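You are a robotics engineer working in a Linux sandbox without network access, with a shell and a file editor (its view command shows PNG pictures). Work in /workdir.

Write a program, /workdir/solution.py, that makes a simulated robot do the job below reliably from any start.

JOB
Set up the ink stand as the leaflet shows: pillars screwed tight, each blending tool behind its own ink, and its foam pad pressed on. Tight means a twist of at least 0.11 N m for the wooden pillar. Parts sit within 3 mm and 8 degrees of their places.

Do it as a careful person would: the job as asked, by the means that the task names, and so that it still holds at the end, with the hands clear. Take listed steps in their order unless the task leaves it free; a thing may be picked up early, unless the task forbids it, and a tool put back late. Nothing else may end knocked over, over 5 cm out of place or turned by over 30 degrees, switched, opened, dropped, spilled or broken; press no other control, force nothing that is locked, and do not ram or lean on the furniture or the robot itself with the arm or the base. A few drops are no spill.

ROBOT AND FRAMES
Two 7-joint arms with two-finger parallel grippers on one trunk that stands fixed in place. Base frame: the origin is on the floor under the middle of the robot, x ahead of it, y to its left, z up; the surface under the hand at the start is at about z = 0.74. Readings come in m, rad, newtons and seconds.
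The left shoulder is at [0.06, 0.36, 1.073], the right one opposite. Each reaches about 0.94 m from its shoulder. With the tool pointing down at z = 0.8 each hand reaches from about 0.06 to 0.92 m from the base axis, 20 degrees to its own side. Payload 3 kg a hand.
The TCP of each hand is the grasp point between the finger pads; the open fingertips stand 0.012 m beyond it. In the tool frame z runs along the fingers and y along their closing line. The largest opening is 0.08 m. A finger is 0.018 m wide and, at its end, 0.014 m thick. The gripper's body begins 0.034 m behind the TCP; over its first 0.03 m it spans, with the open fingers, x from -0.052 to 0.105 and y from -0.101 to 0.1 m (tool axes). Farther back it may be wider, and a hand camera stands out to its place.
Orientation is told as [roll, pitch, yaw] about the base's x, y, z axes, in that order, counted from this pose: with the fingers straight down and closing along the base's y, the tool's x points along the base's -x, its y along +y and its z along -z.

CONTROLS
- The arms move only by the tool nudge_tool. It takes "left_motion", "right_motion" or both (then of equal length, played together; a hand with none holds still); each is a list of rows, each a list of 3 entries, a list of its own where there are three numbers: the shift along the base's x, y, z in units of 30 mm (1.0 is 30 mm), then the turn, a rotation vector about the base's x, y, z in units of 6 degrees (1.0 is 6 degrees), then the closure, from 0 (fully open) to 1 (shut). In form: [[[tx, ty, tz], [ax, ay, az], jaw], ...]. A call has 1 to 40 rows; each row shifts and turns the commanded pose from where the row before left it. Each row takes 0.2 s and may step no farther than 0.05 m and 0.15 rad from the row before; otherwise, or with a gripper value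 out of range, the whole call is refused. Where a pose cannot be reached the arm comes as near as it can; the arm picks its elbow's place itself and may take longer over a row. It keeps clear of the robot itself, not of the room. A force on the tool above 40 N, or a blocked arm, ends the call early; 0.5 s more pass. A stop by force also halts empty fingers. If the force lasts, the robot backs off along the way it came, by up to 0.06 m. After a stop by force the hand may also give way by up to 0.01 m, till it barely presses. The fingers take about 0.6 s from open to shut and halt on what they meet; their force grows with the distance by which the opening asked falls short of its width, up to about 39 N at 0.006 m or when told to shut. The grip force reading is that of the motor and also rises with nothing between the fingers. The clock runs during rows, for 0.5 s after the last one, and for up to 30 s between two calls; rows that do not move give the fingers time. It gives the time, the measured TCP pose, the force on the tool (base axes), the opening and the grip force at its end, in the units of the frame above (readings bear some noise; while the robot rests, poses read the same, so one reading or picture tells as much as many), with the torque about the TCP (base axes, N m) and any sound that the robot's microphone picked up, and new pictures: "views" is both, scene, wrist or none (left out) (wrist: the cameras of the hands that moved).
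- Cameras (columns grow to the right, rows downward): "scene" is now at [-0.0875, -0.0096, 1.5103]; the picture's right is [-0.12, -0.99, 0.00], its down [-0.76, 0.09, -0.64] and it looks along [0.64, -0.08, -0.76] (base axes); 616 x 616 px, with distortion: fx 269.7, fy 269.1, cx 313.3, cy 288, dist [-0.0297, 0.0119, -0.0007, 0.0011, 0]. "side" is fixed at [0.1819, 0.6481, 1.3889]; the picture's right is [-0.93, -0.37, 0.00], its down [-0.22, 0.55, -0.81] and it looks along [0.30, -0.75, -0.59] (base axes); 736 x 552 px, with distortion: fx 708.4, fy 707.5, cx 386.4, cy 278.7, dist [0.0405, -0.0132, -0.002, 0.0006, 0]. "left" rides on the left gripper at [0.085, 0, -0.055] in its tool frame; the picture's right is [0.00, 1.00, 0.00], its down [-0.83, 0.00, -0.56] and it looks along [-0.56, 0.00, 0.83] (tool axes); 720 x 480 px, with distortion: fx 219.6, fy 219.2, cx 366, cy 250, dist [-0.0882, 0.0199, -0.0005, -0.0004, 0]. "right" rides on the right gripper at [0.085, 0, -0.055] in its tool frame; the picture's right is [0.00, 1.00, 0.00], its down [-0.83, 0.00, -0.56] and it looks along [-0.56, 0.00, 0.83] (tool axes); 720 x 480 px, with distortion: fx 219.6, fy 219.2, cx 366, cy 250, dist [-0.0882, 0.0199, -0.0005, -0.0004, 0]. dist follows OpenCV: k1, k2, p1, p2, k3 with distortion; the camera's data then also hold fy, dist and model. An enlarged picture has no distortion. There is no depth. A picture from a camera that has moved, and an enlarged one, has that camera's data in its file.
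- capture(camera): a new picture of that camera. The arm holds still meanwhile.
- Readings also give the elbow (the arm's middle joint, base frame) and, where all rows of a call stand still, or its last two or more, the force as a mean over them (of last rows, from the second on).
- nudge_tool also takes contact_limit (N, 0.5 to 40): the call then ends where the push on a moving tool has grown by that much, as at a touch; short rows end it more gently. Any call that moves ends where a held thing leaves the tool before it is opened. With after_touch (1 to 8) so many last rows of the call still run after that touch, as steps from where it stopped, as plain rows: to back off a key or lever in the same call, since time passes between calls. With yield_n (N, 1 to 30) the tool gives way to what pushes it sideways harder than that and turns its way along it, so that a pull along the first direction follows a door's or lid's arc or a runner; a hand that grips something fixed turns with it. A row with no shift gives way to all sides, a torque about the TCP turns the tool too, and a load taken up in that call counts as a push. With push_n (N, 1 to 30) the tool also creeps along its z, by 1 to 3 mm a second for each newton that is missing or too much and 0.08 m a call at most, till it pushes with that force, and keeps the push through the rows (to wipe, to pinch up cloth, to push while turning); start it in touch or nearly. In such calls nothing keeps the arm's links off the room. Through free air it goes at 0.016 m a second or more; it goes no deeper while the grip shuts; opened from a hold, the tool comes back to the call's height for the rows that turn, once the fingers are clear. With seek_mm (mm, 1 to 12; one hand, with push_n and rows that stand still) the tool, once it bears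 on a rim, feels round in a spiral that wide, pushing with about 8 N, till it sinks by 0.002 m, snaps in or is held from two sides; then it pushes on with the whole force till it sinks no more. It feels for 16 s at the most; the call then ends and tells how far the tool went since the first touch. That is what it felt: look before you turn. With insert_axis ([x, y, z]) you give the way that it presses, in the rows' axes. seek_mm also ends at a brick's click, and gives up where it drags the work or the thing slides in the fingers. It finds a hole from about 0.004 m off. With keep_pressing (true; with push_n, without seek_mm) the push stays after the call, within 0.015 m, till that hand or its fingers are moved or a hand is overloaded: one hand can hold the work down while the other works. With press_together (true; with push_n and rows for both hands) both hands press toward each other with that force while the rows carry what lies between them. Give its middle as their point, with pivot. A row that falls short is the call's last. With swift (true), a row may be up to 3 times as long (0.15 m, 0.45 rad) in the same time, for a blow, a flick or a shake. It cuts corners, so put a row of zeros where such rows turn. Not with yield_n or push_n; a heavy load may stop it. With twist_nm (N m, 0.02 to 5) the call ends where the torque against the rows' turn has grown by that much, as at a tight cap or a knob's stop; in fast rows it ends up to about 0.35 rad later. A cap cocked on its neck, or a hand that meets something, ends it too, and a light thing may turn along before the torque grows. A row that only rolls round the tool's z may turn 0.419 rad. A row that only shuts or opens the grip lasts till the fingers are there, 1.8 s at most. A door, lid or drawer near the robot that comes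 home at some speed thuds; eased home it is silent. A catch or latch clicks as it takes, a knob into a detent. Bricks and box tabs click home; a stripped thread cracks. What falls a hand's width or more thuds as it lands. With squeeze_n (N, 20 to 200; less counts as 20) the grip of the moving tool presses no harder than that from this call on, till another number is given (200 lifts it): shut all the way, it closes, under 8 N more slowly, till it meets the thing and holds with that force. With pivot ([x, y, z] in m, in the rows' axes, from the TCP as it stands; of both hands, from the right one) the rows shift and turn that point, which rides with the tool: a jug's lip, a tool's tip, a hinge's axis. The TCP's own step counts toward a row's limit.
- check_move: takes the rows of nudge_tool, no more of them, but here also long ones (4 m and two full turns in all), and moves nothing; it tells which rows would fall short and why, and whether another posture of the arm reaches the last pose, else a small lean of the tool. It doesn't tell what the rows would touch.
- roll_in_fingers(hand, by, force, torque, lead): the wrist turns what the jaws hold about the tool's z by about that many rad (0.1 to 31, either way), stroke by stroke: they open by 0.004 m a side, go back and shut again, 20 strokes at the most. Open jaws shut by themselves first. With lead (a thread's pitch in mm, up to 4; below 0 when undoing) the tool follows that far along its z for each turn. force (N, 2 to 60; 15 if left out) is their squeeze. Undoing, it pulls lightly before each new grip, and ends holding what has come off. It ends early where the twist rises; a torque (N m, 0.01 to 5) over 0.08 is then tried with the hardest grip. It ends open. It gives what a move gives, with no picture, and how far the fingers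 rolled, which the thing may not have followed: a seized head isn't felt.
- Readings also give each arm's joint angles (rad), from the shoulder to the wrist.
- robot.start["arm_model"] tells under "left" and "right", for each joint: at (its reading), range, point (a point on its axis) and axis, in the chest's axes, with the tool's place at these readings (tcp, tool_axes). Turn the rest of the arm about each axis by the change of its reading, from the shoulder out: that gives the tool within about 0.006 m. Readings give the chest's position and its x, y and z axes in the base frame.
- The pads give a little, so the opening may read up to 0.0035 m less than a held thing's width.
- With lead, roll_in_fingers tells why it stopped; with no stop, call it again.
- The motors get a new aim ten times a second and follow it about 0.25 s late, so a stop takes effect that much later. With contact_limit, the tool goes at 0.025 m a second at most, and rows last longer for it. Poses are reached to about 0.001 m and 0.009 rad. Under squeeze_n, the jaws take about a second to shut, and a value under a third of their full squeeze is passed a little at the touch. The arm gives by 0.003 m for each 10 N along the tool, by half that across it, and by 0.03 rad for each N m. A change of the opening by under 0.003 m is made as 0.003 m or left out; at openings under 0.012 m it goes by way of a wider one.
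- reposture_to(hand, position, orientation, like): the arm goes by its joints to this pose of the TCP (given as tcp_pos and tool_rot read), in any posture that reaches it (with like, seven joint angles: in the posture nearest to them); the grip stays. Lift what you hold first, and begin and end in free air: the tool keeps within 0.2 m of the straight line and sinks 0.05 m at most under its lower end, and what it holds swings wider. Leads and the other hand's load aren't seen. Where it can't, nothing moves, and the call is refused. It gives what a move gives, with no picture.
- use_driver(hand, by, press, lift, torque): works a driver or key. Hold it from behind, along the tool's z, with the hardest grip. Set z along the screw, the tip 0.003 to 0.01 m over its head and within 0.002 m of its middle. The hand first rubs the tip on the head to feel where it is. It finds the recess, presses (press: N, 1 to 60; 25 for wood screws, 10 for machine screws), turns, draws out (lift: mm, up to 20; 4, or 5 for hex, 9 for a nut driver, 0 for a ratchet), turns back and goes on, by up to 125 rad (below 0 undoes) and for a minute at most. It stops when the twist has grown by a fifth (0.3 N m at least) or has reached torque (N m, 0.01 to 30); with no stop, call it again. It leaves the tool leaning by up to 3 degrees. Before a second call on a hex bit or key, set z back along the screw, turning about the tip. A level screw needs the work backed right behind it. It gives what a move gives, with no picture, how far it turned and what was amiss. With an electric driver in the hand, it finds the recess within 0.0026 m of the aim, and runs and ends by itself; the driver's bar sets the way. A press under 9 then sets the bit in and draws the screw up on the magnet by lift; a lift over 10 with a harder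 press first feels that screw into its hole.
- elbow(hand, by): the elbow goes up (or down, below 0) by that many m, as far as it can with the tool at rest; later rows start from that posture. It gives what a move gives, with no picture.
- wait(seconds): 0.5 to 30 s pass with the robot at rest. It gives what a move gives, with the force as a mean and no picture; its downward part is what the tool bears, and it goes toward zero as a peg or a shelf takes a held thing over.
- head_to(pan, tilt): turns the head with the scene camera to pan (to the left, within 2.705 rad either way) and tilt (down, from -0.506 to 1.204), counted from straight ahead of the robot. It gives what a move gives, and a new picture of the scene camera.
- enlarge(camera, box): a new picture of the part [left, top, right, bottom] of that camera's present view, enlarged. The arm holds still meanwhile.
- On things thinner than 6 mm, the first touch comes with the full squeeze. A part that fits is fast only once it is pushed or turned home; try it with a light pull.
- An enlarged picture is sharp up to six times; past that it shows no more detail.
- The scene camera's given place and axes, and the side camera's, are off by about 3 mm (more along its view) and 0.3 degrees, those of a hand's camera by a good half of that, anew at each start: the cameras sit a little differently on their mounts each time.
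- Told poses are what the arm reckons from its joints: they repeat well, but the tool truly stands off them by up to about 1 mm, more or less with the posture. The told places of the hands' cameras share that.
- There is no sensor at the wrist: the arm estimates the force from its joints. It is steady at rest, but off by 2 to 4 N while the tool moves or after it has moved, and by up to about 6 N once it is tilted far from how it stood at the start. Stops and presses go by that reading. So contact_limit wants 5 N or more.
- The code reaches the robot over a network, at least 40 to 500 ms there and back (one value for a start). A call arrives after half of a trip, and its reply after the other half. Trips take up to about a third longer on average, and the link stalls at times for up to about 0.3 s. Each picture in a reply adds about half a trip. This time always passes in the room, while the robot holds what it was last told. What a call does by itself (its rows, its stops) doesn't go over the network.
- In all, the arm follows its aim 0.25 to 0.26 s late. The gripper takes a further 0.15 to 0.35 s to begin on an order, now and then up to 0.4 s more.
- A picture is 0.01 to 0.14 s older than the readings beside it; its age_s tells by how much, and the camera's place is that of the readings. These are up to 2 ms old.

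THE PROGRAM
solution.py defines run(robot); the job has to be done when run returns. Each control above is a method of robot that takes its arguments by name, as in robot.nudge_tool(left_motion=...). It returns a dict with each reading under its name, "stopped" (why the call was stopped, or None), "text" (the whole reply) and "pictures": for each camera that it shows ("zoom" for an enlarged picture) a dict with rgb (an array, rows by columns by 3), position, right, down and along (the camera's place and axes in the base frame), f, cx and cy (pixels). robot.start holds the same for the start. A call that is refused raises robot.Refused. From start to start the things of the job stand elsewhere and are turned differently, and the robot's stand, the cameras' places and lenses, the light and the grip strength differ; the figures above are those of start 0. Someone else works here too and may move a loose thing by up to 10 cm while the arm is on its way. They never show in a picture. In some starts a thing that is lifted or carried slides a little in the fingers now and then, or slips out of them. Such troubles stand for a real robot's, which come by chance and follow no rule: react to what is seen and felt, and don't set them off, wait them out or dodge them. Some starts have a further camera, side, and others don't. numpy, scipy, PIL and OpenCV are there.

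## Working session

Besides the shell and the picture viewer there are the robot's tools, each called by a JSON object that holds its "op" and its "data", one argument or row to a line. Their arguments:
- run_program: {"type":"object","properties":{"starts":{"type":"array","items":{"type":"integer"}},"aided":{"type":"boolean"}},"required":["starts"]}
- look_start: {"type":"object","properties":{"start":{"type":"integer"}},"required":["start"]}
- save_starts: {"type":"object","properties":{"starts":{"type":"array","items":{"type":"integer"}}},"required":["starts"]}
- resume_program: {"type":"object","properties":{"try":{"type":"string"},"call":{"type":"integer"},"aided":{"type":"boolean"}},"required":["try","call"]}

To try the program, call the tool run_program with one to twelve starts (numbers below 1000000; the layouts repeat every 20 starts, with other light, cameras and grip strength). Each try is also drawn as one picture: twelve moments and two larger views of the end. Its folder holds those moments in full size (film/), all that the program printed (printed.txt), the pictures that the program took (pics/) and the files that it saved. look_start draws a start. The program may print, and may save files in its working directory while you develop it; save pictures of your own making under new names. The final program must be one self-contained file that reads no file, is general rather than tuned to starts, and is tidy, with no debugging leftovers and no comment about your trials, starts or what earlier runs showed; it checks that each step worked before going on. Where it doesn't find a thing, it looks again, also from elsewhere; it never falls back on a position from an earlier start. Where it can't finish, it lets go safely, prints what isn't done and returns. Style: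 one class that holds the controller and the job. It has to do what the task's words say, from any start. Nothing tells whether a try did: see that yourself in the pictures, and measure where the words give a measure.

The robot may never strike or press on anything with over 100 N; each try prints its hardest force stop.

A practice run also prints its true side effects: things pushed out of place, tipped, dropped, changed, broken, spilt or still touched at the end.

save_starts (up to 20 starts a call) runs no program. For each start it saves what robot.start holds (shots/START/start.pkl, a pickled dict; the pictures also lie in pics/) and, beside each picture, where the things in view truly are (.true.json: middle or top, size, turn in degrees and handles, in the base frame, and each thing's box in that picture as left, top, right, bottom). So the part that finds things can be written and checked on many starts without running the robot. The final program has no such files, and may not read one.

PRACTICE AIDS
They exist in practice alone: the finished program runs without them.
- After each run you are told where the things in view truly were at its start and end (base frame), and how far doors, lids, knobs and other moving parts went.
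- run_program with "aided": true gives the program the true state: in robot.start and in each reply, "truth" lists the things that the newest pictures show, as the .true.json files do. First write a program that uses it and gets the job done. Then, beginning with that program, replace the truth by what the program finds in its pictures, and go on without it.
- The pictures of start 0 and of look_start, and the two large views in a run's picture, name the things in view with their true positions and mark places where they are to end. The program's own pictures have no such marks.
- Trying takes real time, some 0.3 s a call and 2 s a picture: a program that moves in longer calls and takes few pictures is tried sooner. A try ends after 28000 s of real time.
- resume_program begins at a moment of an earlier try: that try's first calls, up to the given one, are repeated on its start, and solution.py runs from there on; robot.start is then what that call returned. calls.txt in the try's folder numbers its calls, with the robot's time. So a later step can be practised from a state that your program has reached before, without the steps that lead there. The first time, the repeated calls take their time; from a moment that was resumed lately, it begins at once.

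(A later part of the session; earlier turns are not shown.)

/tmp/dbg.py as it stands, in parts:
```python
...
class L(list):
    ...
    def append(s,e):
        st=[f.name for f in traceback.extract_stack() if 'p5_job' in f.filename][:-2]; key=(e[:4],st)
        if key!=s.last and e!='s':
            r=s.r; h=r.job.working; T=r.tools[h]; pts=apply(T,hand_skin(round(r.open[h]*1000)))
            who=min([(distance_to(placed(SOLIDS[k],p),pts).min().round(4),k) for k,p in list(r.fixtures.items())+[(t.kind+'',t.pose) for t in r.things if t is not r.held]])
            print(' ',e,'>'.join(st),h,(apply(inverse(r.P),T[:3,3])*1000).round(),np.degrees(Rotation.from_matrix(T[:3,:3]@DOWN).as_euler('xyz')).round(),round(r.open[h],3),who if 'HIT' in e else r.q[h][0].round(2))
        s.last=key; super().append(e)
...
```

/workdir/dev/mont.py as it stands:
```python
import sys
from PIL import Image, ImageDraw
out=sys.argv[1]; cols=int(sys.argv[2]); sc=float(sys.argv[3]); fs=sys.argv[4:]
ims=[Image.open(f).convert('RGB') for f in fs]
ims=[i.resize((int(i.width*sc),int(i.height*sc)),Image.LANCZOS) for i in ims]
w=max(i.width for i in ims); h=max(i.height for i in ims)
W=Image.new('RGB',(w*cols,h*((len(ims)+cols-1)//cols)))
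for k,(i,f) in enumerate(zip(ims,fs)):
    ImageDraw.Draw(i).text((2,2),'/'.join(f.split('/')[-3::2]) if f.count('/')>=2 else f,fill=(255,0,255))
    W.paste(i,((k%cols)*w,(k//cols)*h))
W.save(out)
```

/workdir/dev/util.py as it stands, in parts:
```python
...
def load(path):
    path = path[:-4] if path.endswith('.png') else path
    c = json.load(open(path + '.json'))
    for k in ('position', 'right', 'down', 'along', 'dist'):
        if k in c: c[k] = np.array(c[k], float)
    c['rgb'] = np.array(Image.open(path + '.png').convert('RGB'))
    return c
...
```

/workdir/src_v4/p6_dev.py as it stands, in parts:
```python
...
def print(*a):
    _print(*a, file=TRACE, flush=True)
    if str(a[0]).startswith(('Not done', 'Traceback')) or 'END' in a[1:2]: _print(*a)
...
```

{"op": "run_program", "data": {
  "starts": [76,77,78,79,80,83],
  "aided": false
}}

```text
start 76: the program ran to its end; ended at 1200 s after 594 calls; force stops 0; side effects: none; picture: runs/038_start76/film.png
truly, at the start (base frame, m): five hole rail middle [0.555, -0.08, 0.764], turned -90.0 degrees; brown ink cube middle [0.315, -0.008, 0.76], turned 134.0 degrees; brown blending tool middle [0.49, 0.175, 0.793], turned -90.0 degrees; brown foam pad middle [0.405, 0.19, 0.755], turned -90.0 degrees; blue ink cube middle [0.332, -0.198, 0.76], turned 16.0 degrees; blue blending tool middle [0.55, 0.15, 0.793], turned -90.0 degrees; blue foam pad middle [0.334, 0.21, 0.755], turned -52.0 degrees; green ink cube middle [0.352, -0.44, 0.76], turned -127.0 degrees; green blending tool middle [0.55, 0.2, 0.793], turned -90.0 degrees; green foam pad middle [0.405, 0.25, 0.755], turned -90.0 degrees; red ink cube middle [0.282, -0.273, 0.756], turned -141.0 degrees; red blending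 tool middle [0.49, 0.225, 0.793], turned -90.0 degrees; red foam pad middle [0.335, 0.16, 0.755], turned -90.0 degrees; yellow ink cube middle [0.287, -0.062, 0.757], turned -114.0 degrees; yellow blending tool middle [0.55, 0.25, 0.793], turned -90.0 degrees; yellow foam pad middle [0.405, 0.13, 0.755], turned -90.0 degrees
truly, at the end (base frame, m): five hole rail middle [0.455, -0.08, 0.838], turned -90.0 degrees; brown ink cube middle [0.393, 0.007, 0.771], turned 1.0 degrees; brown blending tool middle [0.454, 0.007, 0.824], turned -87.0 degrees; brown foam pad middle [0.454, 0.007, 0.863], turned -135.0 degrees; blue ink cube middle [0.393, -0.037, 0.771], turned 180.0 degrees; blue blending tool middle [0.455, -0.037, 0.824], turned -90.0 degrees; blue foam pad middle [0.455, -0.037, 0.863], turned -54.0 degrees; green ink cube middle [0.393, -0.08, 0.771], turned 90.0 degrees; green blending tool middle [0.456, -0.081, 0.824], turned -90.0 degrees; green foam pad middle [0.457, -0.082, 0.863], turned -109.0 degrees; red ink cube middle [0.393, -0.125, 0.771], turned 0.0 degrees; red blending tool middle [0.454, -0.125, 0.824], turned -92.0 degrees; red foam pad middle [0.455, -0.125, 0.863], turned -105.0 degrees; yellow ink cube middle [0.393, -0.169, 0.771], turned 90.0 degrees; yellow blending tool middle [0.455, -0.169, 0.824], turned -90.0 degrees; yellow foam pad middle [0.455, -0.168, 0.863], turned -135.0 degrees
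Setback: no pillar can be found and gripped

start 77: the program ran to its end; ended at 1179 s after 639 calls; force stops 0; side effects: none; picture: runs/038_start77/film.png
truly, at the start (base frame, m): five hole rail middle [0.705, -0.03, 0.764], turned -90.0 degrees; brown ink cube middle [0.432, -0.001, 0.756], turned 28.0 degrees; brown blending tool middle [0.64, 0.225, 0.793], turned -90.0 degrees; brown foam pad middle [0.555, 0.24, 0.755], turned -90.0 degrees; blue ink cube middle [0.646, -0.388, 0.76], turned -102.0 degrees; blue blending tool middle [0.7, 0.2, 0.793], turned -90.0 degrees; blue foam pad middle [0.485, 0.27, 0.755], turned -90.0 degrees; green ink cube middle [0.435, -0.247, 0.756], turned 0.0 degrees; green blending tool middle [0.7, 0.25, 0.793], turned -90.0 degrees; green foam pad middle [0.555, 0.3, 0.755], turned -90.0 degrees; red ink cube middle [0.513, -0.385, 0.76], turned -40.0 degrees; red blending tool middle [0.64, 0.275, 0.793], turned -90.0 degrees; red foam pad middle [0.485, 0.21, 0.755], turned -90.0 degrees; yellow ink cube middle [0.612, -0.258, 0.76], turned -60.0 degrees; yellow blending tool middle [0.7, 0.3, 0.793], turned -90.0 degrees; yellow foam pad middle [0.555, 0.18, 0.755], turned -90.0 degrees
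truly, at the end (base frame, m): five hole rail middle [0.605, -0.03, 0.838], turned -90.0 degrees; brown ink cube middle [0.544, 0.057, 0.771], turned -180.0 degrees; brown blending tool middle [0.605, 0.057, 0.824], turned -90.0 degrees; brown foam pad middle [0.604, 0.057, 0.863], turned -90.0 degrees; blue ink cube middle [0.544, 0.013, 0.771], turned -90.0 degrees; blue blending tool middle [0.606, 0.013, 0.824], turned -91.0 degrees; blue foam pad middle [0.606, 0.013, 0.863], turned -90.0 degrees; green ink cube middle [0.544, -0.031, 0.771], turned -180.0 degrees; green blending tool middle [0.606, -0.031, 0.824], turned -90.0 degrees; green foam pad middle [0.606, -0.031, 0.863], turned -135.0 degrees; red ink cube middle [0.544, -0.074, 0.771], turned -89.0 degrees; red blending tool middle [0.605, -0.075, 0.824], turned -90.0 degrees; red foam pad middle [0.605, -0.075, 0.863], turned -133.0 degrees; yellow ink cube middle [0.544, -0.118, 0.771], turned -90.0 degrees; yellow blending tool middle [0.605, -0.119, 0.824], turned -90.0 degrees; yellow foam pad middle [0.606, -0.119, 0.863], turned -135.0 degrees
Setback: the pad is not where it was

start 78: the program ran to its end; ended at 1199 s after 579 calls; force stops 0; side effects: none; picture: runs/038_start78/film.png
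truly, at the start (base frame, m): five hole rail middle [0.555, -0.08, 0.764], turned -90.0 degrees; brown ink cube middle [0.339, -0.265, 0.76], turned 109.0 degrees; brown blending tool middle [0.49, 0.175, 0.793], turned -90.0 degrees; brown foam pad middle [0.405, 0.19, 0.755], turned -90.0 degrees; blue ink cube middle [0.302, -0.329, 0.76], turned 82.0 degrees; blue blending tool middle [0.55, 0.15, 0.793], turned -90.0 degrees; blue foam pad middle [0.335, 0.22, 0.755], turned -90.0 degrees; green ink cube middle [0.457, -0.461, 0.756], turned -30.0 degrees; green blending tool middle [0.55, 0.2, 0.793], turned -90.0 degrees; green foam pad middle [0.405, 0.25, 0.755], turned -90.0 degrees; red ink cube middle [0.467, -0.283, 0.76], turned 135.0 degrees; red blending tool middle [0.49, 0.225, 0.793], turned -90.0 degrees; red foam pad middle [0.335, 0.16, 0.755], turned -90.0 degrees; yellow ink cube middle [0.299, -0.199, 0.76], turned -58.0 degrees; yellow blending tool middle [0.55, 0.25, 0.793], turned -90.0 degrees; yellow foam pad middle [0.405, 0.13, 0.755], turned -90.0 degrees
truly, at the end (base frame, m): five hole rail middle [0.456, -0.08, 0.838], turned -90.0 degrees; brown ink cube middle [0.393, 0.007, 0.771], turned -180.0 degrees; brown blending tool middle [0.456, 0.008, 0.824], turned -90.0 degrees; brown foam pad middle [0.454, 0.007, 0.863], turned -90.0 degrees; blue ink cube middle [0.393, -0.037, 0.771], turned 179.0 degrees; blue blending tool middle [0.457, -0.036, 0.824], turned -91.0 degrees; blue foam pad middle [0.454, -0.036, 0.863], turned -91.0 degrees; green ink cube middle [0.394, -0.081, 0.771], turned -90.0 degrees; green blending tool middle [0.457, -0.081, 0.824], turned -90.0 degrees; green foam pad middle [0.456, -0.081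, 0.863], turned -136.0 degrees; red ink cube middle [0.394, -0.124, 0.771], turned 90.0 degrees; red blending tool middle [0.456, -0.125, 0.824], turned -90.0 degrees; red foam pad middle [0.456, -0.125, 0.863], turned -90.0 degrees; yellow ink cube middle [0.394, -0.168, 0.771], turned 0.0 degrees; yellow blending tool middle [0.457, -0.169, 0.824], turned -90.0 degrees; yellow foam pad middle [0.456, -0.168, 0.863], turned -150.0 degrees

start 79: the program ran to its end; ended at 1238 s after 581 calls; force stops 0; side effects: none; picture: runs/038_start79/film.png
truly, at the start (base frame, m): five hole rail middle [0.555, -0.03, 0.764], turned -90.0 degrees; brown ink cube middle [0.469, -0.41, 0.756], turned 90.0 degrees; brown blending tool middle [0.49, 0.225, 0.793], turned -90.0 degrees; brown foam pad middle [0.417, 0.258, 0.755], turned 44.0 degrees; blue ink cube middle [0.305, -0.408, 0.758], turned 144.0 degrees; blue blending tool middle [0.55, 0.2, 0.793], turned -90.0 degrees; blue foam pad middle [0.335, 0.27, 0.755], turned -90.0 degrees; green ink cube middle [0.446, -0.337, 0.76], turned 88.0 degrees; green blending tool middle [0.55, 0.25, 0.793], turned -90.0 degrees; green foam pad middle [0.419, 0.318, 0.755], turned 83.0 degrees; red ink cube middle [0.318, -0.169, 0.76], turned 58.0 degrees; red blending tool middle [0.49, 0.275, 0.793], turned -90.0 degrees; red foam pad middle [0.335, 0.21, 0.755], turned -90.0 degrees; yellow ink cube middle [0.469, -0.282, 0.76], turned -98.0 degrees; yellow blending tool middle [0.55, 0.3, 0.793], turned -90.0 degrees; yellow foam pad middle [0.415, 0.17, 0.755], turned 26.0 degrees
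truly, at the end (base frame, m): five hole rail middle [0.455, -0.029, 0.838], turned -90.0 degrees; brown ink cube middle [0.393, 0.057, 0.771], turned -180.0 degrees; brown blending tool middle [0.455, 0.06, 0.824], turned -90.0 degrees; brown foam pad middle [0.455, 0.059, 0.863], turned 14.0 degrees; blue ink cube middle [0.394, 0.014, 0.771], turned 0.0 degrees; blue blending tool middle [0.455, 0.015, 0.824], turned -90.0 degrees; blue foam pad middle [0.455, 0.015, 0.863], turned -74.0 degrees; green ink cube middle [0.393, -0.03, 0.771], turned 0.0 degrees; green blending tool middle [0.455, -0.03, 0.824], turned -90.0 degrees; green foam pad middle [0.456, -0.031, 0.863], turned 38.0 degrees; red ink cube middle [0.394, -0.075, 0.771], turned -90.0 degrees; red blending tool middle [0.455, -0.073, 0.824], turned -89.0 degrees; red foam pad middle [0.455, -0.072, 0.863], turned -105.0 degrees; yellow ink cube middle [0.393, -0.119, 0.771], turned -90.0 degrees; yellow blending tool middle [0.455, -0.116, 0.824], turned -90.0 degrees; yellow foam pad middle [0.454, -0.116, 0.863], turned 2.0 degrees

start 80: the program ran to its end; ended at 1154 s after 636 calls; force stops 0; side effects: none; picture: runs/038_start80/film.png
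truly, at the start (base frame, m): five hole rail middle [0.655, -0.08, 0.764], turned -90.0 degrees; brown ink cube middle [0.38, -0.335, 0.755], turned -170.0 degrees; brown blending tool middle [0.59, 0.175, 0.793], turned -90.0 degrees; brown foam pad middle [0.505, 0.19, 0.755], turned -90.0 degrees; blue ink cube middle [0.38, -0.217, 0.755], turned -93.0 degrees; blue blending tool middle [0.65, 0.15, 0.793], turned -90.0 degrees; blue foam pad middle [0.435, 0.22, 0.755], turned -90.0 degrees; green ink cube middle [0.567, -0.396, 0.76], turned -127.0 degrees; green blending tool middle [0.65, 0.2, 0.793], turned -90.0 degrees; green foam pad middle [0.505, 0.25, 0.755], turned -90.0 degrees; red ink cube middle [0.443, -0.263, 0.76], turned -93.0 degrees; red blending tool middle [0.59, 0.225, 0.793], turned -90.0 degrees; red foam pad middle [0.435, 0.16, 0.755], turned -90.0 degrees; yellow ink cube middle [0.399, -0.445, 0.76], turned -79.0 degrees; yellow blending tool middle [0.65, 0.25, 0.793], turned -90.0 degrees; yellow foam pad middle [0.525, 0.118, 0.755], turned 101.0 degrees
truly, at the end (base frame, m): five hole rail middle [0.555, -0.08, 0.838], turned -90.0 degrees; brown ink cube middle [0.493, 0.008, 0.771], turned 0.0 degrees; brown blending tool middle [0.556, 0.008, 0.824], turned -90.0 degrees; brown foam pad middle [0.556, 0.008, 0.863], turned -135.0 degrees; blue ink cube middle [0.493, -0.036, 0.771], turned 90.0 degrees; blue blending tool middle [0.556, -0.036, 0.824], turned -112.0 degrees; blue foam pad middle [0.556, -0.036, 0.863], turned -90.0 degrees; green ink cube middle [0.493, -0.081, 0.771], turned 90.0 degrees; green blending tool middle [0.555, -0.08, 0.824], turned -90.0 degrees; green foam pad middle [0.555, -0.081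, 0.863], turned -135.0 degrees; red ink cube middle [0.493, -0.124, 0.771], turned -90.0 degrees; red blending tool middle [0.555, -0.125, 0.824], turned -90.0 degrees; red foam pad middle [0.555, -0.125, 0.863], turned -91.0 degrees; yellow ink cube middle [0.493, -0.169, 0.771], turned -180.0 degrees; yellow blending tool middle [0.556, -0.169, 0.824], turned -90.0 degrees; yellow foam pad middle [0.557, -0.169, 0.863], turned 72.0 degrees
Setback: stopped in row 6 (left hand): the held thing left the tool; the commanded pose is now the measured one

start 83: the program ran to its end; ended at 1070 s after 546 calls; force stops 0; side effects: none; picture: runs/038_start83/film.png
truly, at the start (base frame, m): five hole rail middle [0.655, 0.02, 0.764], turned -90.0 degrees; brown ink cube middle [0.409, 0.081, 0.76], turned 151.0 degrees; brown blending tool middle [0.59, 0.275, 0.793], turned -90.0 degrees; brown foam pad middle [0.505, 0.29, 0.755], turned -90.0 degrees; blue ink cube middle [0.381, 0.006, 0.755], turned -84.0 degrees; blue blending tool middle [0.65, 0.25, 0.793], turned -90.0 degrees; blue foam pad middle [0.435, 0.32, 0.755], turned -90.0 degrees; green ink cube middle [0.384, -0.145, 0.757], turned 52.0 degrees; green blending tool middle [0.65, 0.3, 0.793], turned -90.0 degrees; green foam pad middle [0.514, 0.359, 0.755], turned 73.0 degrees; red ink cube middle [0.676, -0.341, 0.76], turned 54.0 degrees; red blending tool middle [0.59, 0.325, 0.793], turned -90.0 degrees; red foam pad middle [0.426, 0.272, 0.755], turned -15.0 degrees; yellow ink cube middle [0.558, -0.319, 0.76], turned -147.0 degrees; yellow blending tool middle [0.65, 0.35, 0.793], turned -90.0 degrees; yellow foam pad middle [0.505, 0.23, 0.755], turned -90.0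 degrees
truly, at the end (base frame, m): five hole rail middle [0.555, 0.02, 0.838], turned -90.0 degrees; brown ink cube middle [0.493, 0.107, 0.771], turned 90.0 degrees; brown blending tool middle [0.555, 0.108, 0.824], turned -90.0 degrees; brown foam pad middle [0.556, 0.108, 0.863], turned -139.0 degrees; blue ink cube middle [0.493, 0.063, 0.771], turned 89.0 degrees; blue blending tool middle [0.555, 0.064, 0.824], turned -90.0 degrees; blue foam pad middle [0.555, 0.065, 0.863], turned -84.0 degrees; green ink cube middle [0.494, 0.02, 0.771], turned 180.0 degrees; green blending tool middle [0.555, 0.02, 0.824], turned -90.0 degrees; green foam pad middle [0.556, 0.019, 0.863], turned 72.0 degrees; red ink cube middle [0.493, -0.024, 0.771], turned 1.0 degrees; red blending tool middle [0.555, -0.025, 0.824], turned -90.0 degrees; red foam pad middle [0.555, -0.025, 0.863], turned -14.0 degrees; yellow ink cube middle [0.494, -0.068, 0.771], turned 90.0 degrees; yellow blending tool middle [0.555, -0.069, 0.824], turned -90.0 degrees; yellow foam pad middle [0.556, -0.069, 0.863], turned -135.0 degrees
```

```bash
cd /workdir; cp solution.py dev/final_038.py; OMP_NUM_THREADS=1 python dev/t_end2.py '038_*'; OMP_NUM_THREADS=1 python dev/t_end.py '038_*'; python dev/mont.py /tmp/m76.png 6 0.36 $(ls runs/038_start76/pics/*zoom.png | sort -V | sed -n '8,10p;15,35p')
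```

```text
038_start76 rail [-0.4 -0.3] tool x [-0.1 +0.4 +1.8 +0.6 +0.6] y [-0.8 -1.6 -1.  -1.7 -1.8] pad x [-0.1 +0.6 +1.8 +0.2 +0.3] y [-0.7 -1.  -2.5 -1.5 -1.2] q0.88
038_start77 rail [-0.  +0.4] tool x [+0.1 +0.9 +0.9 -0.1 +1. ] y [-0.2 -0.2 +0.2 -0.5 -0.4] pad x [-0.8 +0.8 +0.9 -0.3 +0.4] y [-0.4 +0.3 +0.2 -0.4 -0.2] q0.87
038_start78 rail [+0.6 -0.1] tool x [+1.9 +2.6 +2.7 +1.9 +1.8] y [+0.5 +0.2 -0.7 -0.6 -1.3] pad x [-0.8 -1.2 +0.3 +0.2 +0.7] y [-0.6 +0.2 -1.1 -0.7 -0.5] q0.88
038_start79 rail [-0.3 +1.1] tool x [+1.1 -0.1 +0.2 +1.3 +0.8] y [+1.8 +1.1 +0.1 +1.5 +1.7] pad x [-0.  -0.4 +0.7 +0.2 -1.2] y [+1.5 +2.  -0.2 +2.6 +2. ] q0.87
038_start80 rail [+0.5 +0.4] tool x [+1.7 +2.1 +1.1 +1.3 +2.1] y [+0.6 +0.  +0.1 -0.7 -0.3] pad x [+1.2 +1.8 +0.7 +1.  +2.2] y [+0.9 +0.4 -0.1 -0.3 -0.3] q0.91
038_start83 rail [-0.2 +0.9] tool x [+0.7 +0.6 +0.4 +0.2 +0.9] y [+0.9 +0.2 -0.1 -0.3 -0.1] pad x [+0.3 -1.  +0.8 +0.1 +0.7] y [+0.9 +1.6 -0.2 +0.  +0. ] q0.88
rail mean [+0.04 +0.43] sd [+0.38 +0.49] max 1.19
tool-rail mean [+1.01 -0.54] sd [+0.57 +0.63] max 2.33
tool mean [+1.05 -0.11] sd [+0.79 +0.92] max 2.82
pad-tool mean [-0.7  +0.14] sd [+0.98 +0.57] max 3.81
pad mean [+0.35 +0.03] sd [+0.83 +1.09] max 3.08
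038_start76 q0.93 yaw-0.2 | rail xy 0.7 z +0.6..+0.6 tilt 0.7 q 0.96 | cube xy 1.3 z -0.9..-0.0 tilt 1.7 q 0.85 | pad xy 3.0 z -0.4..+0.5 tilt 0.9 q 0.88
038_start77 q0.83 yaw-0.2 | rail xy 0.4 z +0.2..+0.2 tilt 0.5 q 0.97 | cube xy 1.0 z -0.2..+0.8 tilt 1.4 q 0.89 | pad xy 1.4 z +0.1..+0.7 tilt 0.8 q 0.90
038_start78 q0.92 yaw-0.1 | rail xy 0.7 z +0.4..+0.4 tilt 0.6 q 0.97 | cube xy 0.9 z -0.8..+0.6 tilt 2.6 q 0.84 | pad xy 1.3 z -0.1..+0.2 tilt 1.0 q 0.88
038_start79 q0.91 yaw+0.3 | rail xy 0.8 z +0.4..+0.4 tilt 0.4 q 0.97 | cube xy 1.2 z -0.3..+0.8 tilt 2.6 q 0.84 | pad xy 2.2 z -0.1..+0.3 tilt 1.0 q 0.87
038_start80 q0.92 yaw-0.1 | rail xy 0.7 z +0.4..+0.4 tilt 0.1 q 0.99 | cube xy 1.1 z -1.0..+0.2 tilt 1.7 q 0.88 | pad xy 2.1 z -0.2..+0.4 tilt 0.8 q 0.91
038_start83 q0.79 yaw-0.4 | rail xy 0.8 z +0.4..+0.4 tilt 0.4 q 0.97 | cube xy 0.7 z -0.8..+0.5 tilt 2.1 q 0.87 | pad xy 1.5 z +0.0..+0.4 tilt 0.7 q 0.88
```

View /tmp/m76.png

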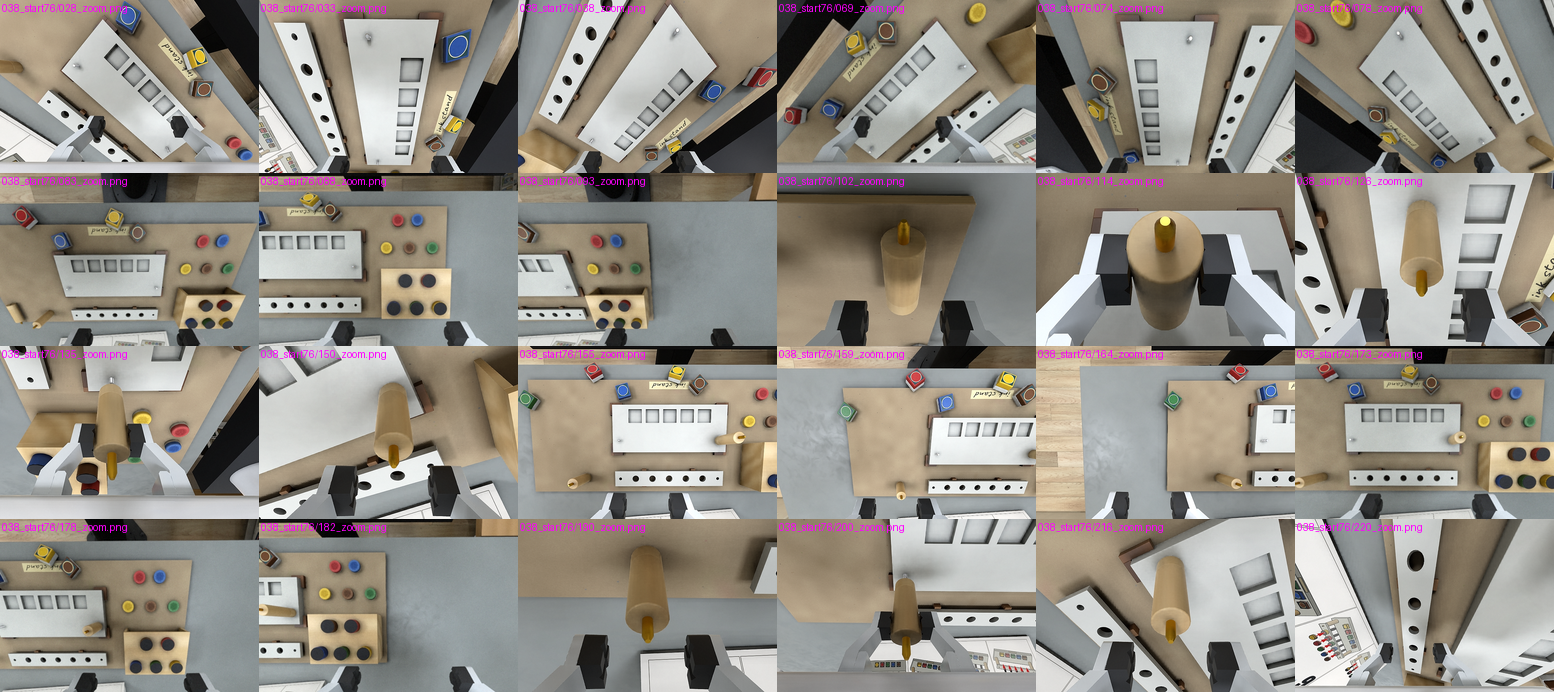

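```bash
cd /workdir; cat src/p6_dev.py; ls runs/027_start57; grep -n "ADVANCE" runs/027_start57/trace.txt | tail -11
```

```text
# ---- DEV ONLY
import pickle, time, traceback
np.set_printoptions(precision=4, suppress=True, linewidth=200)
TRACE = open('trace.txt', 'w')
_print = print
def print(*a):
    _print(*a, file=TRACE, flush=True)
    if str(a[0]).startswith(('Not done', 'Traceback')) or 'END' in a[1:2]: _print(*a)
def mm(v): return np.round(np.asarray(v) * 1000, 1).tolist()
def dg(v): return np.round(np.degrees(v), 1).tolist()
def show(p): return f"{mm(p[:3,3])} tilt {dg(tilt_of(p))} yaw {dg(heading(p[:3,0]))}"
def showt(p): return f"{mm(p[:3,3])} rpy {dg(Rotation.from_matrix(p[:3,:3]@DOWN).as_euler('xyz'))}"
class Spy:
    def __init__(s, robot): s.r = robot; s.start = robot.start; s.Refused = robot.Refused; s.n = 0; s.truth = {}; s.t = 0
    def __getattr__(s, name):
        def f(**k):
            r = getattr(s.r, name)(**k); s.n += 1; s.t = r.get('time', s.t)
            for t in r.get('truth') or []: s.truth[t['name']] = t
            if r.get('stopped'): print(f'  [{s.n}] {name} stopped:', r['stopped'][:170].split('; the comm')[0], *([r.get(h + x) for h in HANDS if h + '_motion' in k for x in ('_tcp_pos', '_joint angles', '_contact_force')] if 'as much as' not in r['stopped'] else []))
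            if name == 'check_move' and 'every row' not in r['text']: print(f'  [{s.n}] check:', r['text'][:200].replace('\n', ' '))
            if name == 'roll_in_fingers': print(f'  [{s.n}] rolled', {a: b for a, b in r.items() if 'roll' in a or 'stroke' in a}, r[k['hand'] + '_tcp_pos'], r[k['hand'] + '_wrist_torque'])
            for a in r:
                if ('sound' in a or 'heard' in a) and r[a]: print(f'  [{s.n}] SOUND', r[a])
            if 'push_n' in k: h = 'left' if 'left_motion' in k else 'right'; print(f'  [{s.n}] pushed', r[h + '_tcp_pos'], r[h + '_contact_force'], r.get(h + '_mean force'))
            return r
        return f
class Dev(InkStand):
    def say(s, *a): print(f'[{s.robot.n} {s.robot.t:.0f}s cpu{time.process_time():.0f}]', *a)
    def err(s, thing):
        c = [(np.linalg.norm(d), d, n, t) for n, t in s.robot.truth.items() if thing.kind in n for d in [apply(thing.pose, [0, 0, -.026 * (thing.kind == 'tool')]) - t['centre']]]
        if not c: return ''
        _, d, n, t = min(c, key=lambda x: x[0]); return f"| {n.split()[0]} err {mm(d)} t{t['tilt']}"
    def look(s, camera, points):
        v = super().look(camera, points); s.lastview = v
        s.log[s.robot.n] = dict(pose=v.pose, f=v.f, middle=v.middle, gains=s.gains[camera], screens=list(v.screens), camera=camera, tool=s.tool(camera) if camera in HANDS else None, fixtures=dict(s.fixtures), things=[dict(vars(t)) for t in s.things], truth=dict(s.robot.truth))
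        return v
    def calibrate(s, hand):
        super().calibrate(hand); s.say('cal', hand, show(s.plates[hand]), mm(difference(s.mounts[hand], CAMERA_MOUNT)))
    def survey(s):
        super().survey(); s.say('survey', 'rack' in s.fixtures and mm((inverse(s.fixtures['plate']) @ s.fixtures['rack'])[:3, 3]))
        for t in s.things:
            if t.seat is None: print('    ', t.kind, round(t.merit, 2), t.hue and round(float(t.hue)), show(t.pose), s.err(t))
    def plan(s, thing):
        p = super().plan(thing)
        s.say('plan', thing.kind, s.seat_for(thing), p and f'{p.hand} cost {p.cost:.1f} final {p.final} open {p.opening:.3f} pick {showt(p.pick)} place {showt(p.place)}'); return p
    def inspect(s, hand, thing, *a):
        try: super().inspect(hand, thing, *a)
        finally: s.say('inspect', thing.kind, round(LAST[0].merit, 2), thing.hue and round(float(thing.hue)), show(thing.pose), s.err(thing))
    def inspect_held(s, hand, *a):
        before = s.held.in_hand; MERITS.clear()
        try: return super().inspect_held(hand, *a)
        finally: d = difference(s.held.in_hand, before); s.say('held', s.held.kind, np.round([MERITS[0], max(MERITS)], 2) if MERITS else None, 'open', s.opening(hand), 'change', mm(d[:3]), dg(d[3:]), s.err(s.held))
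    def measure_seat(s, hand, seat):
        g = super().measure_seat(hand, seat); s.say('seat shift', mm(difference(g, s.seat_pose(s.held.kind, seat, hand))), 'q', round(QS[0], 2)); return g
    def settle(s, hand, goal, *a):
        n = s.robot.n; super().settle(hand, goal, *a); s.say('settled', s.robot.n - n, mm(difference(s.tool(hand), goal)))
    def release(s, hand):
        s.say('release at', show(s.tool(hand) @ s.held.in_hand), s.readings[hand + '_contact_force'], s.readings[hand + '_joint angles']); super().release(hand)
    def in_place(s, hand, thing, goal, slack):
        ok = super().in_place(hand, thing, goal, slack); s.say('IN PLACE' if ok else 'NOT IN PLACE', thing.kind, mm(thing.pose[:3, 3] - goal[:3, 3]), dg(tilt_of(thing.pose))); return ok
    def resume(s, thing, seat): s.say('RESUME', thing.kind, seat); super().resume(thing, seat)
    def touch_pose(s, hand, thing, point, slide, *yaws):
        p = super().touch_pose(hand, thing, point, slide, *yaws)
        if slide.any() and p is not None: s.say('Note', 'PUSH' if yaws else 'DRAG', hand, thing.kind, mm(apply(inverse(s.plates[hand]), thing.pose[:3, 3])), dg(tilt_of(thing.pose)), 'by', mm(slide))
        return p
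    def review(s):
        s.say('REVIEW'); SEEN.clear()
        try: super().review()
        finally: s.say('reviewed', [(round(r.merit, 2), round(1000 * apart(r.pose, g), 1)) for g, r in SEEN])
    def advance(s, kind):
        s.states[s.robot.n] = pickle.dumps({k: v for k, v in vars(s).items() if k not in ('robot', 'log', 'states', 'lastview', 'readings', 'lenses')} | dict(readings={k: v for k, v in s.readings.items() if k != 'pictures'}, lenses={c: dict(l, rgb=np.empty(l['rgb'].shape[:2] + (0,))) for c, l in s.lenses.items()}))
        s.say('ADVANCE', kind)
        if kind == STOP_AT: raise KeyError('stop')
        super().advance(kind)
LAST, MERITS, QS, SEEN = [None], [], [0], []
_sighting, _judged, _fit = sighting, judged, fit
def sighting(*a, **k): LAST[0] = _sighting(*a, **k); SEEN.append((a[1], LAST[0])); return LAST[0]
def fit(*a, **k): r = _fit(*a, **k); QS[0] = r[1]; MERITS.append(r[1]); return r
PULL = False
def report(d):
    spy = d.robot; spy.capture(camera='scene'); T = spy.truth
    P = np.array([t for t in spy.r.start['truth'] if 'rail' in t['name']][0]['centre']) + [-.13, 0, .004] if not STATE else d.plates['right'][:3, 3]
    errs = {}
    for n, t in T.items():
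        kind = next((k for k in COUNT if k in n), None)
        if kind in (None, 'pillar'): continue
        seat = 0 if kind == 'rail' else d.order.index(n.split()[0])
        e = t['centre'] - (P + (inverse(d.plates['right']) @ d.seat_pose(kind, seat, 'right'))[:3, 3] - UP * .026 * (kind == 'tool'))
        errs.setdefault(kind, []).append(round(float(np.linalg.norm(e)) * 1000, 1) + 100 * (t['tilt'] > 4))
    d.say('END', 'true errors', errs)
    if PULL: gentle_pull(d)
def gentle_pull(d):
    out = []; spy = d.robot; T = spy.truth; hand = 'left'
    for thing in d.seated('pad'):
        name = d.order[thing.seat]; get = lambda: np.array([[T[name + k]['yaw'], 1000 * T[name + k]['centre'][2]] for k in (' foam pad', ' blending tool')])
        d.jaws[hand] = 1 - .04 / .08
        for k in range(2):
            _, place = d.placing(hand, thing, grips('pad')[0][1], [thing.pose], False, d.tool(hand)); place = shift(z=.0015) @ place
            if not k: d.travel(hand, raised(place, .03), 1); d.inspect(hand, thing)
        a = get(); d.move(hand, place, contact_limit=10); d.settle(hand, place)
        d.set_opening(hand, .026); d.move(hand, stepped(place, np.r_[0, 0, .005, 0, 0, .26])); spy.capture(camera=hand)
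        b = (get() - a).round().astype(int); out.append(f'{name} turn {b[:,0]} lift {b[:,1]}')
        d.move(hand, shift(z=.0005) @ place); d.set_opening(hand, .04); d.withdraw(hand)
    d.use(None); d.say('END', '; '.join(out))
def run(robot):
    spy = Spy(robot)
    if STATE: spy.start = dict(robot.start, pictures={})
    d = Dev(spy); d.log, d.states = {}, {}
    if STATE:
        import base64, zlib
        vars(d).update(pickle.loads(zlib.decompress(base64.b64decode(STATE)))); spy.n = STATE_N
    try: d.run()
    except Exception as e: print(str(e) if str(e) == "'stop'" else traceback.format_exc()[-900:])
    d.say('END', d.unfinished())
    try:
        if spy.truth: report(d)
    except Exception: print(traceback.format_exc()[-500:])
    pickle.dump((d.log, d.states), open('log.pkl', 'wb'))
calls.txt
film
film.png
log.pkl
pics
printed.txt
solution.py
trace.txt
123:[292 688s cpu79] ADVANCE tool
133:[319 730s cpu81] ADVANCE tool
143:[342 766s cpu83] ADVANCE tool
153:[364 801s cpu86] ADVANCE tool
163:[387 835s cpu88] ADVANCE tool
173:[407 868s cpu90] ADVANCE pad
183:[426 902s cpu94] ADVANCE pad
197:[448 934s cpu98] ADVANCE pad
211:[476 978s cpu102] ADVANCE pad
225:[504 1022s cpu107] ADVANCE pad
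239:[528 1064s cpu111] ADVANCE pad
```

```bash
cd /workdir && sed -n '133,142p;183,210p' runs/027_start57/trace.txt | cut -c1-200; python - <<'E'
import pickle
L=pickle.load(open('/workdir/runs/027_start57/log.pkl','rb'))[0]
k=sorted(L)[-3]; print(L[k]['truth']['green foam pad']); print(list(L[k]['truth']))
E
```

```text
[319 730s cpu81] ADVANCE tool
[319 730s cpu82] plan tool 4 left cost 3.0 final True open 0.042 pick [700.7, 300.2, 828.7] rpy [0.0, 0.0, -45.0] place [604.7, -117.9, 859.2] rpy [0.0, 0.0, -45.0]
[323 737s cpu82] inspect tool 0.99 42 [700.9, 299.8, 819.3] tilt 1.3 yaw 0.0 | yellow err [1.3, -0.6, 0.3] t0
[323 737s cpu83] plan tool 4 left cost 3.0 final True open 0.042 pick [700.9, 299.8, 828.7] rpy [0.0, 0.0, -45.0] place [604.7, -117.9, 859.2] rpy [0.0, 0.0, -45.0]
[331 752s cpu83] held tool [0.92 0.96] open 0.0288 change [0.2, 0.3, -0.2] [0.0, -0.1, 0.0] | yellow err [0.7, -0.3, -0.1] t0
[331 752s cpu83] seat shift [-0.7, -0.3, -0.0, -0.0, -0.0, 0.1] q 0.95
[338 760s cpu83] settled 6 [-0.0, -0.1, 0.5, 0.5, 3.9, 3.1]
[339 763s cpu83] release at [604.3, -118.0, 849.7] tilt 0.3 yaw -0.3 [0.5, -0.3, 1.2] [0.703, 0.791, 0.024, 1.442, -0.028, 0.908, -0.058]
[342 766s cpu83] inspect tool 0.99 43 [604.4, -117.9, 849.5] tilt 1.2 yaw 0.0 | yellow err [0.8, -0.3, -0.5] t0
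[342 766s cpu83] IN PLACE tool [-0.3, 0.1, -0.4] 1.2
[426 902s cpu94] ADVANCE pad
[426 902s cpu95] plan pad 2 left cost 2.9 final True open 0.042 pick [606.3, -31.5, 871.5] rpy [0.0, 0.0, -45.0] place [605.0, -29.9, 873.3] rpy [0.0, 0.0, -45.0]
[428 906s cpu95] inspect pad 0.93 125 [606.4, -31.5, 862.6] tilt 0.0 yaw 0.0 | green err [1.4, -0.5, -0.4] t0
[428 906s cpu97] plan pad 2 left cost 2.9 final True open 0.042 pick [606.4, -31.5, 871.6] rpy [0.0, 0.0, -45.0] place [605.0, -29.9, 873.3] rpy [0.0, 0.0, -45.0]
[434 915s cpu97] held pad [0.8  0.81] open 0.0216 change [0.1, 0.1, -0.2] [-0.0, -0.1, -0.1] | green err [0.1, -0.6, -0.1] t0
[434 915s cpu97] seat shift [0.0, 0.0, 0.0, 0.0, -0.0, -0.0] q 0.26
[438 920s cpu97] settled 3 [-0.2, 0.3, 0.4, -2.2, 6.4, 1.3]
[438 920s cpu97] release at [605.2, -29.5, 864.8] tilt 0.4 yaw 0.1 [0.0, -2.5, -1.0] [0.597, 0.607, 0.026, 1.721, -0.014, 0.819, -0.162]
[441 923s cpu98] inspect pad 0.95 124 [604.9, -29.4, 862.6] tilt 0.0 yaw 0.0 | green err [0.9, -0.4, -0.4] t0
[441 923s cpu98] IN PLACE pad [-0.5, 0.4, -0.2] 0.0
  [444] nudge_tool stopped: stopped in row 1 (left hand): the force on the tool changed by as much as was asked
  [445] pushed [0.6064, -0.0301, 0.8802] [-3.4, 1.2, 19.5] [-4.11, 1.55, 16.98]
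[448 934s cpu98] inspect pad 0.95 125 [605.9, -29.9, 862.6] tilt 0.0 yaw -0.0 | green err [0.9, 0.1, -0.4] t0
[448 934s cpu98] IN PLACE pad [0.5, -0.0, -0.2] 0.0
[448 934s cpu98] ADVANCE pad
[448 934s cpu99] plan pad 0 left cost 3.1 final True open 0.042 pick [555.4, 239.8, 765.1] rpy [0.0, 0.0, 0.0] place [605.2, 58.1, 873.3] rpy [0.0, -0.0, -0.0]
[452 945s cpu100] inspect pad 0.93 26 [555.5, 240.6, 755.7] tilt 0.0 yaw -0.0 | brown err [0.5, 0.6, 0.7] t0
[452 945s cpu101] plan pad 0 left cost 3.0 final True open 0.042 pick [555.5, 240.6, 764.8] rpy [0.0, 0.0, 0.0] place [605.2, 58.1, 873.3] rpy [0.0, -0.0, -0.0]
[460 957s cpu101] held pad [0.77 0.77] open 0.0212 change [0.1, 0.1, -0.4] [-0.0, -0.1, -0.1] | brown err [0.6, 0.0, 0.0] t0
[460 957s cpu101] seat shift [-0.9, 0.9, -0.1, -0.0, 0.0, -0.0] q 0.96
[466 964s cpu101] settled 5 [-0.2, -0.2, -0.2, -1.5, 5.9, 1.4]
[466 964s cpu101] release at [604.2, 58.9, 864.1] tilt 0.4 yaw 0.1 [0.3, -0.7, -1.1] [0.496, 0.482, 0.009, 1.939, -0.003, 0.721, 0.508]
[469 967s cpu102] inspect pad 0.89 27 [604.8, 59.2, 862.7] tilt 0.0 yaw -0.0 | brown err [0.8, 0.2, -0.3] t0
[469 967s cpu102] IN PLACE pad [0.3, 0.1, -0.0] 0.0
  [472] nudge_tool stopped: stopped in row 2 (left hand): the force on the tool changed by as much as was asked
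  [473] pushed [0.606, 0.0583, 0.8805] [-3.4, 1.7, 19.2] [-4.08, 1.7, 17.28]
[476 978s cpu102] inspect pad 0.87 26 [605.4, 58.6, 862.6] tilt 0.0 yaw -0.0 | brown err [0.4, 0.6, -0.4] t0
[476 978s cpu102] IN PLACE pad [0.9, -0.5, -0.1] 0.0
{'name': 'green foam pad', 'centre': [0.606, -0.03, 0.863], 'size': [0.03, 0.03, 0.011], 'yaw': -108.0, 'tilt': 0, 'foot_top_z': [0.857, 0.868]}
['five hole rail', 'brown ink cube', 'brown blending tool', 'brown foam pad', 'blue ink cube', 'blue blending tool', 'blue foam pad', 'green ink cube', 'green blending tool', 'green foam pad', 'red ink cube', 'red blending tool', 'red foam pad', 'yellow ink cube', 'yellow blending tool', 'yellow foam pad']
```

```bash
cd /workdir && cat > dev/t_acc.py <<'E'
"""Where the error of tools and pads enters, from aided traces."""
import sys, glob, re, pickle, numpy as np
np.set_printoptions(precision=2, suppress=True, linewidth=200, sign='+')
from collections import defaultdict
D = defaultdict(list)
def vec(s, key): return np.array(eval(re.search(key + r' (\[.*?\])', s).group(1)), float)
for d in sorted(sum((glob.glob('/workdir/runs/' + g) for g in sys.argv[1:] if g != '-v'), [])):
    try: text = open(d + '/trace.txt').read(); L = pickle.load(open(d + '/log.pkl', 'rb'))[0]
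    except OSError: continue
    for block in text.split('ADVANCE ')[1:]:
        kind = block.split()[0]; ls = block.split('REVIEW')[0].splitlines()
        if kind not in ('tool', 'pad', 'rail'): continue
        get = lambda key: [l for l in ls if key in l]
        if not get('release at') or not get(' held ') or 'err' not in get(' held ')[-1] or not get('IN PLACE') or not get('seat shift'): continue
        n = lambda l: int(l[1:].split()[0]); held = get(' held ')[-1]; g = L[n(held)]; T = g['tool'][:3, :3]
        out = g['tool'][:2, 3] - [.06, .36 if g['camera'] == 'left' else -.36]; reach = np.linalg.norm(out); out /= reach
        away = -T[:2, 0]; A = np.array([away, [-away[1], away[0]]]); O = np.array([out, [-out[1], out[0]]])
        name = held.split('| ')[1].split()[0]; full = {'tool': name + ' blending tool', 'pad': name + ' foam pad', 'rail': 'five hole rail'}
        tr = lambda l, k: 1e3 * np.array(L[n(l)]['truth'][full[k]]['centre'][:2])
        add = lambda key, v, F=A: D[kind + ' ' + key].append(F @ v[:2])
        ins = [l for l in get('inspect') if n(l) > n(held)]; inp = get('IN PLACE')[-len(ins):]
        rel = vec(get('release at')[-1], 'release at'); goal = vec(ins[0], r'\w') - vec(inp[0], kind)
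        add('1 held est-true', vec(held, 'err')); add('3 release est - goal', rel - goal)
        add('4 true after release - release est', tr(ins[0], kind) - rel[:2]); add('5 look est-true', vec(ins[0], 'err'))
        add('5b look est-goal', vec(inp[0], kind))
        if kind == 'pad':
            q = float(get('seat shift')[-1].split()[-1])
            if q > .35: add('2 host est-true', goal[:2] - tr(held, 'tool'))
            add('6 true pad-tool', tr(ins[0], 'pad') - tr(ins[0], 'tool'))
            if len(ins) > 1 and get('pushed'):
                drift = 1e3 * vec(get('pushed')[-1], 'pushed') - vec(ins[0], r'\w')
                add('7 tcp drift (out)', drift, O); add('8 pad est shift (out)', vec(ins[1], r'\w') - vec(ins[0], r'\w'), O)
                add('8b tool true shift (out)', tr(ins[1], 'tool') - tr(ins[0], 'tool'), O); add('9 final true pad-tool', tr(ins[1], 'pad') - tr(ins[1], 'tool'))
                if '-v' in sys.argv: print(d[-11:], name, g['camera'], 'reach %.2f' % reach, O @ drift[:2], D['pad 8 pad est shift (out)'][-1], D['pad 9 final true pad-tool'][-1])
for k in sorted(D):
    v = np.array(D[k]); v = v[np.linalg.norm(v, axis=1) < 6]
    print(f'{k:42s} n {len(v):3d} mean', v.mean(0), 'sd', v.std(0), 'max %.1f' % np.linalg.norm(v, axis=1).max())
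E
python dev/t_acc.py '027_*' '028_*' '020_*' '019_*'; python dev/t_acc.py -v '027_*' | head -30
```

```text
pad 1 held est-true                        n  83 mean [+0.46 +0.1 ] sd [+0.61 +0.48] max 1.9
pad 2 host est-true                        n  81 mean [+0.3  +0.28] sd [+0.54 +0.42] max 1.7
pad 3 release est - goal                   n  83 mean [+0.03 +0.01] sd [+0.27 +0.25] max 0.9
pad 4 true after release - release est     n  83 mean [-0.48 -0.17] sd [+0.54 +0.53] max 2.3
pad 5 look est-true                        n  83 mean [+0.97 +0.31] sd [+0.42 +0.44] max 1.9
pad 5b look est-goal                       n  83 mean [+0.51 +0.15] sd [+0.57 +0.4 ] max 2.8
pad 6 true pad-tool                        n  83 mean [-0.22 +0.14] sd [+0.74 +0.51] max 3.2
pad 7 tcp drift (out)                      n  80 mean [+1.31 +0.04] sd [+0.31 +0.3 ] max 2.1
pad 8 pad est shift (out)                  n  80 mean [+0.96 -0.08] sd [+0.4  +0.32] max 2.1
pad 8b tool true shift (out)               n  80 mean [+0.92 -0.11] sd [+0.57 +0.46] max 2.2
pad 9 final true pad-tool                  n  80 mean [-0.19 +0.31] sd [+0.68 +0.48] max 2.2
rail 1 held est-true                       n  20 mean [+0.04 -0.01] sd [+0.5  +0.47] max 1.1
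rail 3 release est - goal                  n  20 mean [+0.06 -0.02] sd [+0.29 +0.26] max 0.8
rail 4 true after release - release est    n  20 mean [-0.01 +0.05] sd [+0.39 +0.37] max 0.9
rail 5 look est-true                       n  20 mean [-0.34 -0.17] sd [+0.41 +0.38] max 1.4
rail 5b look est-goal                      n  20 mean [-0.29 -0.13] sd [+0.64 +0.3 ] max 1.3
tool 1 held est-true                       n  80 mean [+1.21 +0.09] sd [+0.53 +0.51] max 2.8
tool 3 release est - goal                  n  80 mean [-0.   -0.01] sd [+0.34 +0.32] max 1.1
tool 4 true after release - release est    n  80 mean [-1.16 -0.1 ] sd [+0.45 +0.46] max 2.2
tool 5 look est-true                       n  80 mean [+1.37 +0.06] sd [+0.44 +0.47] max 2.5
tool 5b look est-goal                      n  80 mean [-0.13 -0.01] sd [+0.39 +0.32] max 1.4
027_start56 green left reach 0.59 [+0.9 +0.4] [+1.63 +0.02] [+0.7  +0.71]
027_start56 red left reach 0.62 [+0.6  +0.42] [+1.27 +0.13] [-0.87 +0.5 ]
027_start56 blue left reach 0.56 [+1.91 +0.21] [+0.5  -0.21] [+0. +0.]
027_start56 brown left reach 0.53 [+1.2 +0. ] [+0.36 +0.05] [+0. +0.]
027_start56 yellow left reach 0.66 [+1.64 +0.02] [+1.28 +0.04] [+0. +0.]
027_start57 green left reach 0.67 [+1.63 +0.3 ] [+1.1  +0.18] [+1.41 +0.01]
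027_start57 brown left reach 0.62 [+1.49 -0.21] [+0.82 -0.23] [+1. -0.]
027_start57 blue left reach 0.65 [+1.59 +0.29] [+1.3  -0.36] [+0. +0.]
027_start57 red left reach 0.70 [+1.38 +0.2 ] [+1.12 -0.13] [+0. +0.]
027_start57 yellow left reach 0.73 [+1.7  +0.03] [+1.12 -0.22] [+0. +0.]
027_start58 green left reach 0.59 [+1.34 +0.14] [+1.14 -0.22] [+1.41 +0.01]
027_start58 brown left reach 0.53 [+1.26 -0.22] [+1.13 -0.07] [+1. +1.]
027_start58 red left reach 0.62 [+0.97 +0.24] [+1.   -0.04] [+0. +0.]
027_start58 blue left reach 0.56 [+0.71 -0.  ] [+1.27 -0.99] [-0.69 +0.7 ]
027_start58 yellow left reach 0.66 [+1.5 -0. ] [+0.96 -0.22] [-0.71 +0.71]
027_start59 green left reach 0.56 [+1.63 +0.49] [+0.35 -0.07] [+0. +0.]
027_start59 brown right reach 0.58 [+1.06 -0.1 ] [+0.85 -0.03] [+0. +0.]
027_start59 blue right reach 0.54 [+1.56 -0.24] [+0.47 +0.79] [+0. +0.]
027_start59 red right reach 0.49 [+0.81 +0.28] [+0.46 -0.21] [-0.71 +0.71]
027_start59 yellow right reach 0.46 [+0.96 -0.35] [+0.93 +0.37] [-1.41 -0.  ]
027_start60 green left reach 0.66 [+1.05 -0.27] [+1.   +0.08] [+0. +0.]
027_start60 brown left reach 0.61 [+1.21 -0.49] [+0.95 -0.3 ] [+0. +0.]
027_start60 red left reach 0.69 [+1.27 -0.02] [+1.34 -0.65] [+0. +0.]
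027_start60 blue left reach 0.63 [+1.56 -0.03] [+1.64 +0.03] [-0.71 +0.71]
027_start60 yellow left reach 0.72 [+1.2  -0.03] [-0.42 -0.01] [-1.33 -0.01]
027_start63 green left reach 0.60 [+0.94 +0.04] [+0.42 -0.08] [+0. +0.]
027_start63 brown left reach 0.56 [+1.34 -0.21] [+0.27 +0.14] [+0. +0.]
027_start63 red left reach 0.62 [+0.88 +0.17] [+0.67 -0.37] [-0.51 -0.86]
027_start63 blue left reach 0.58 [+1.23 +0.27] [+0.91 -0.15] [-0.37 +1.37]
027_start63 yellow left reach 0.65 [+1.43 +0.18] [+1.16 -0.58] [-0.71 +0.7 ]
```

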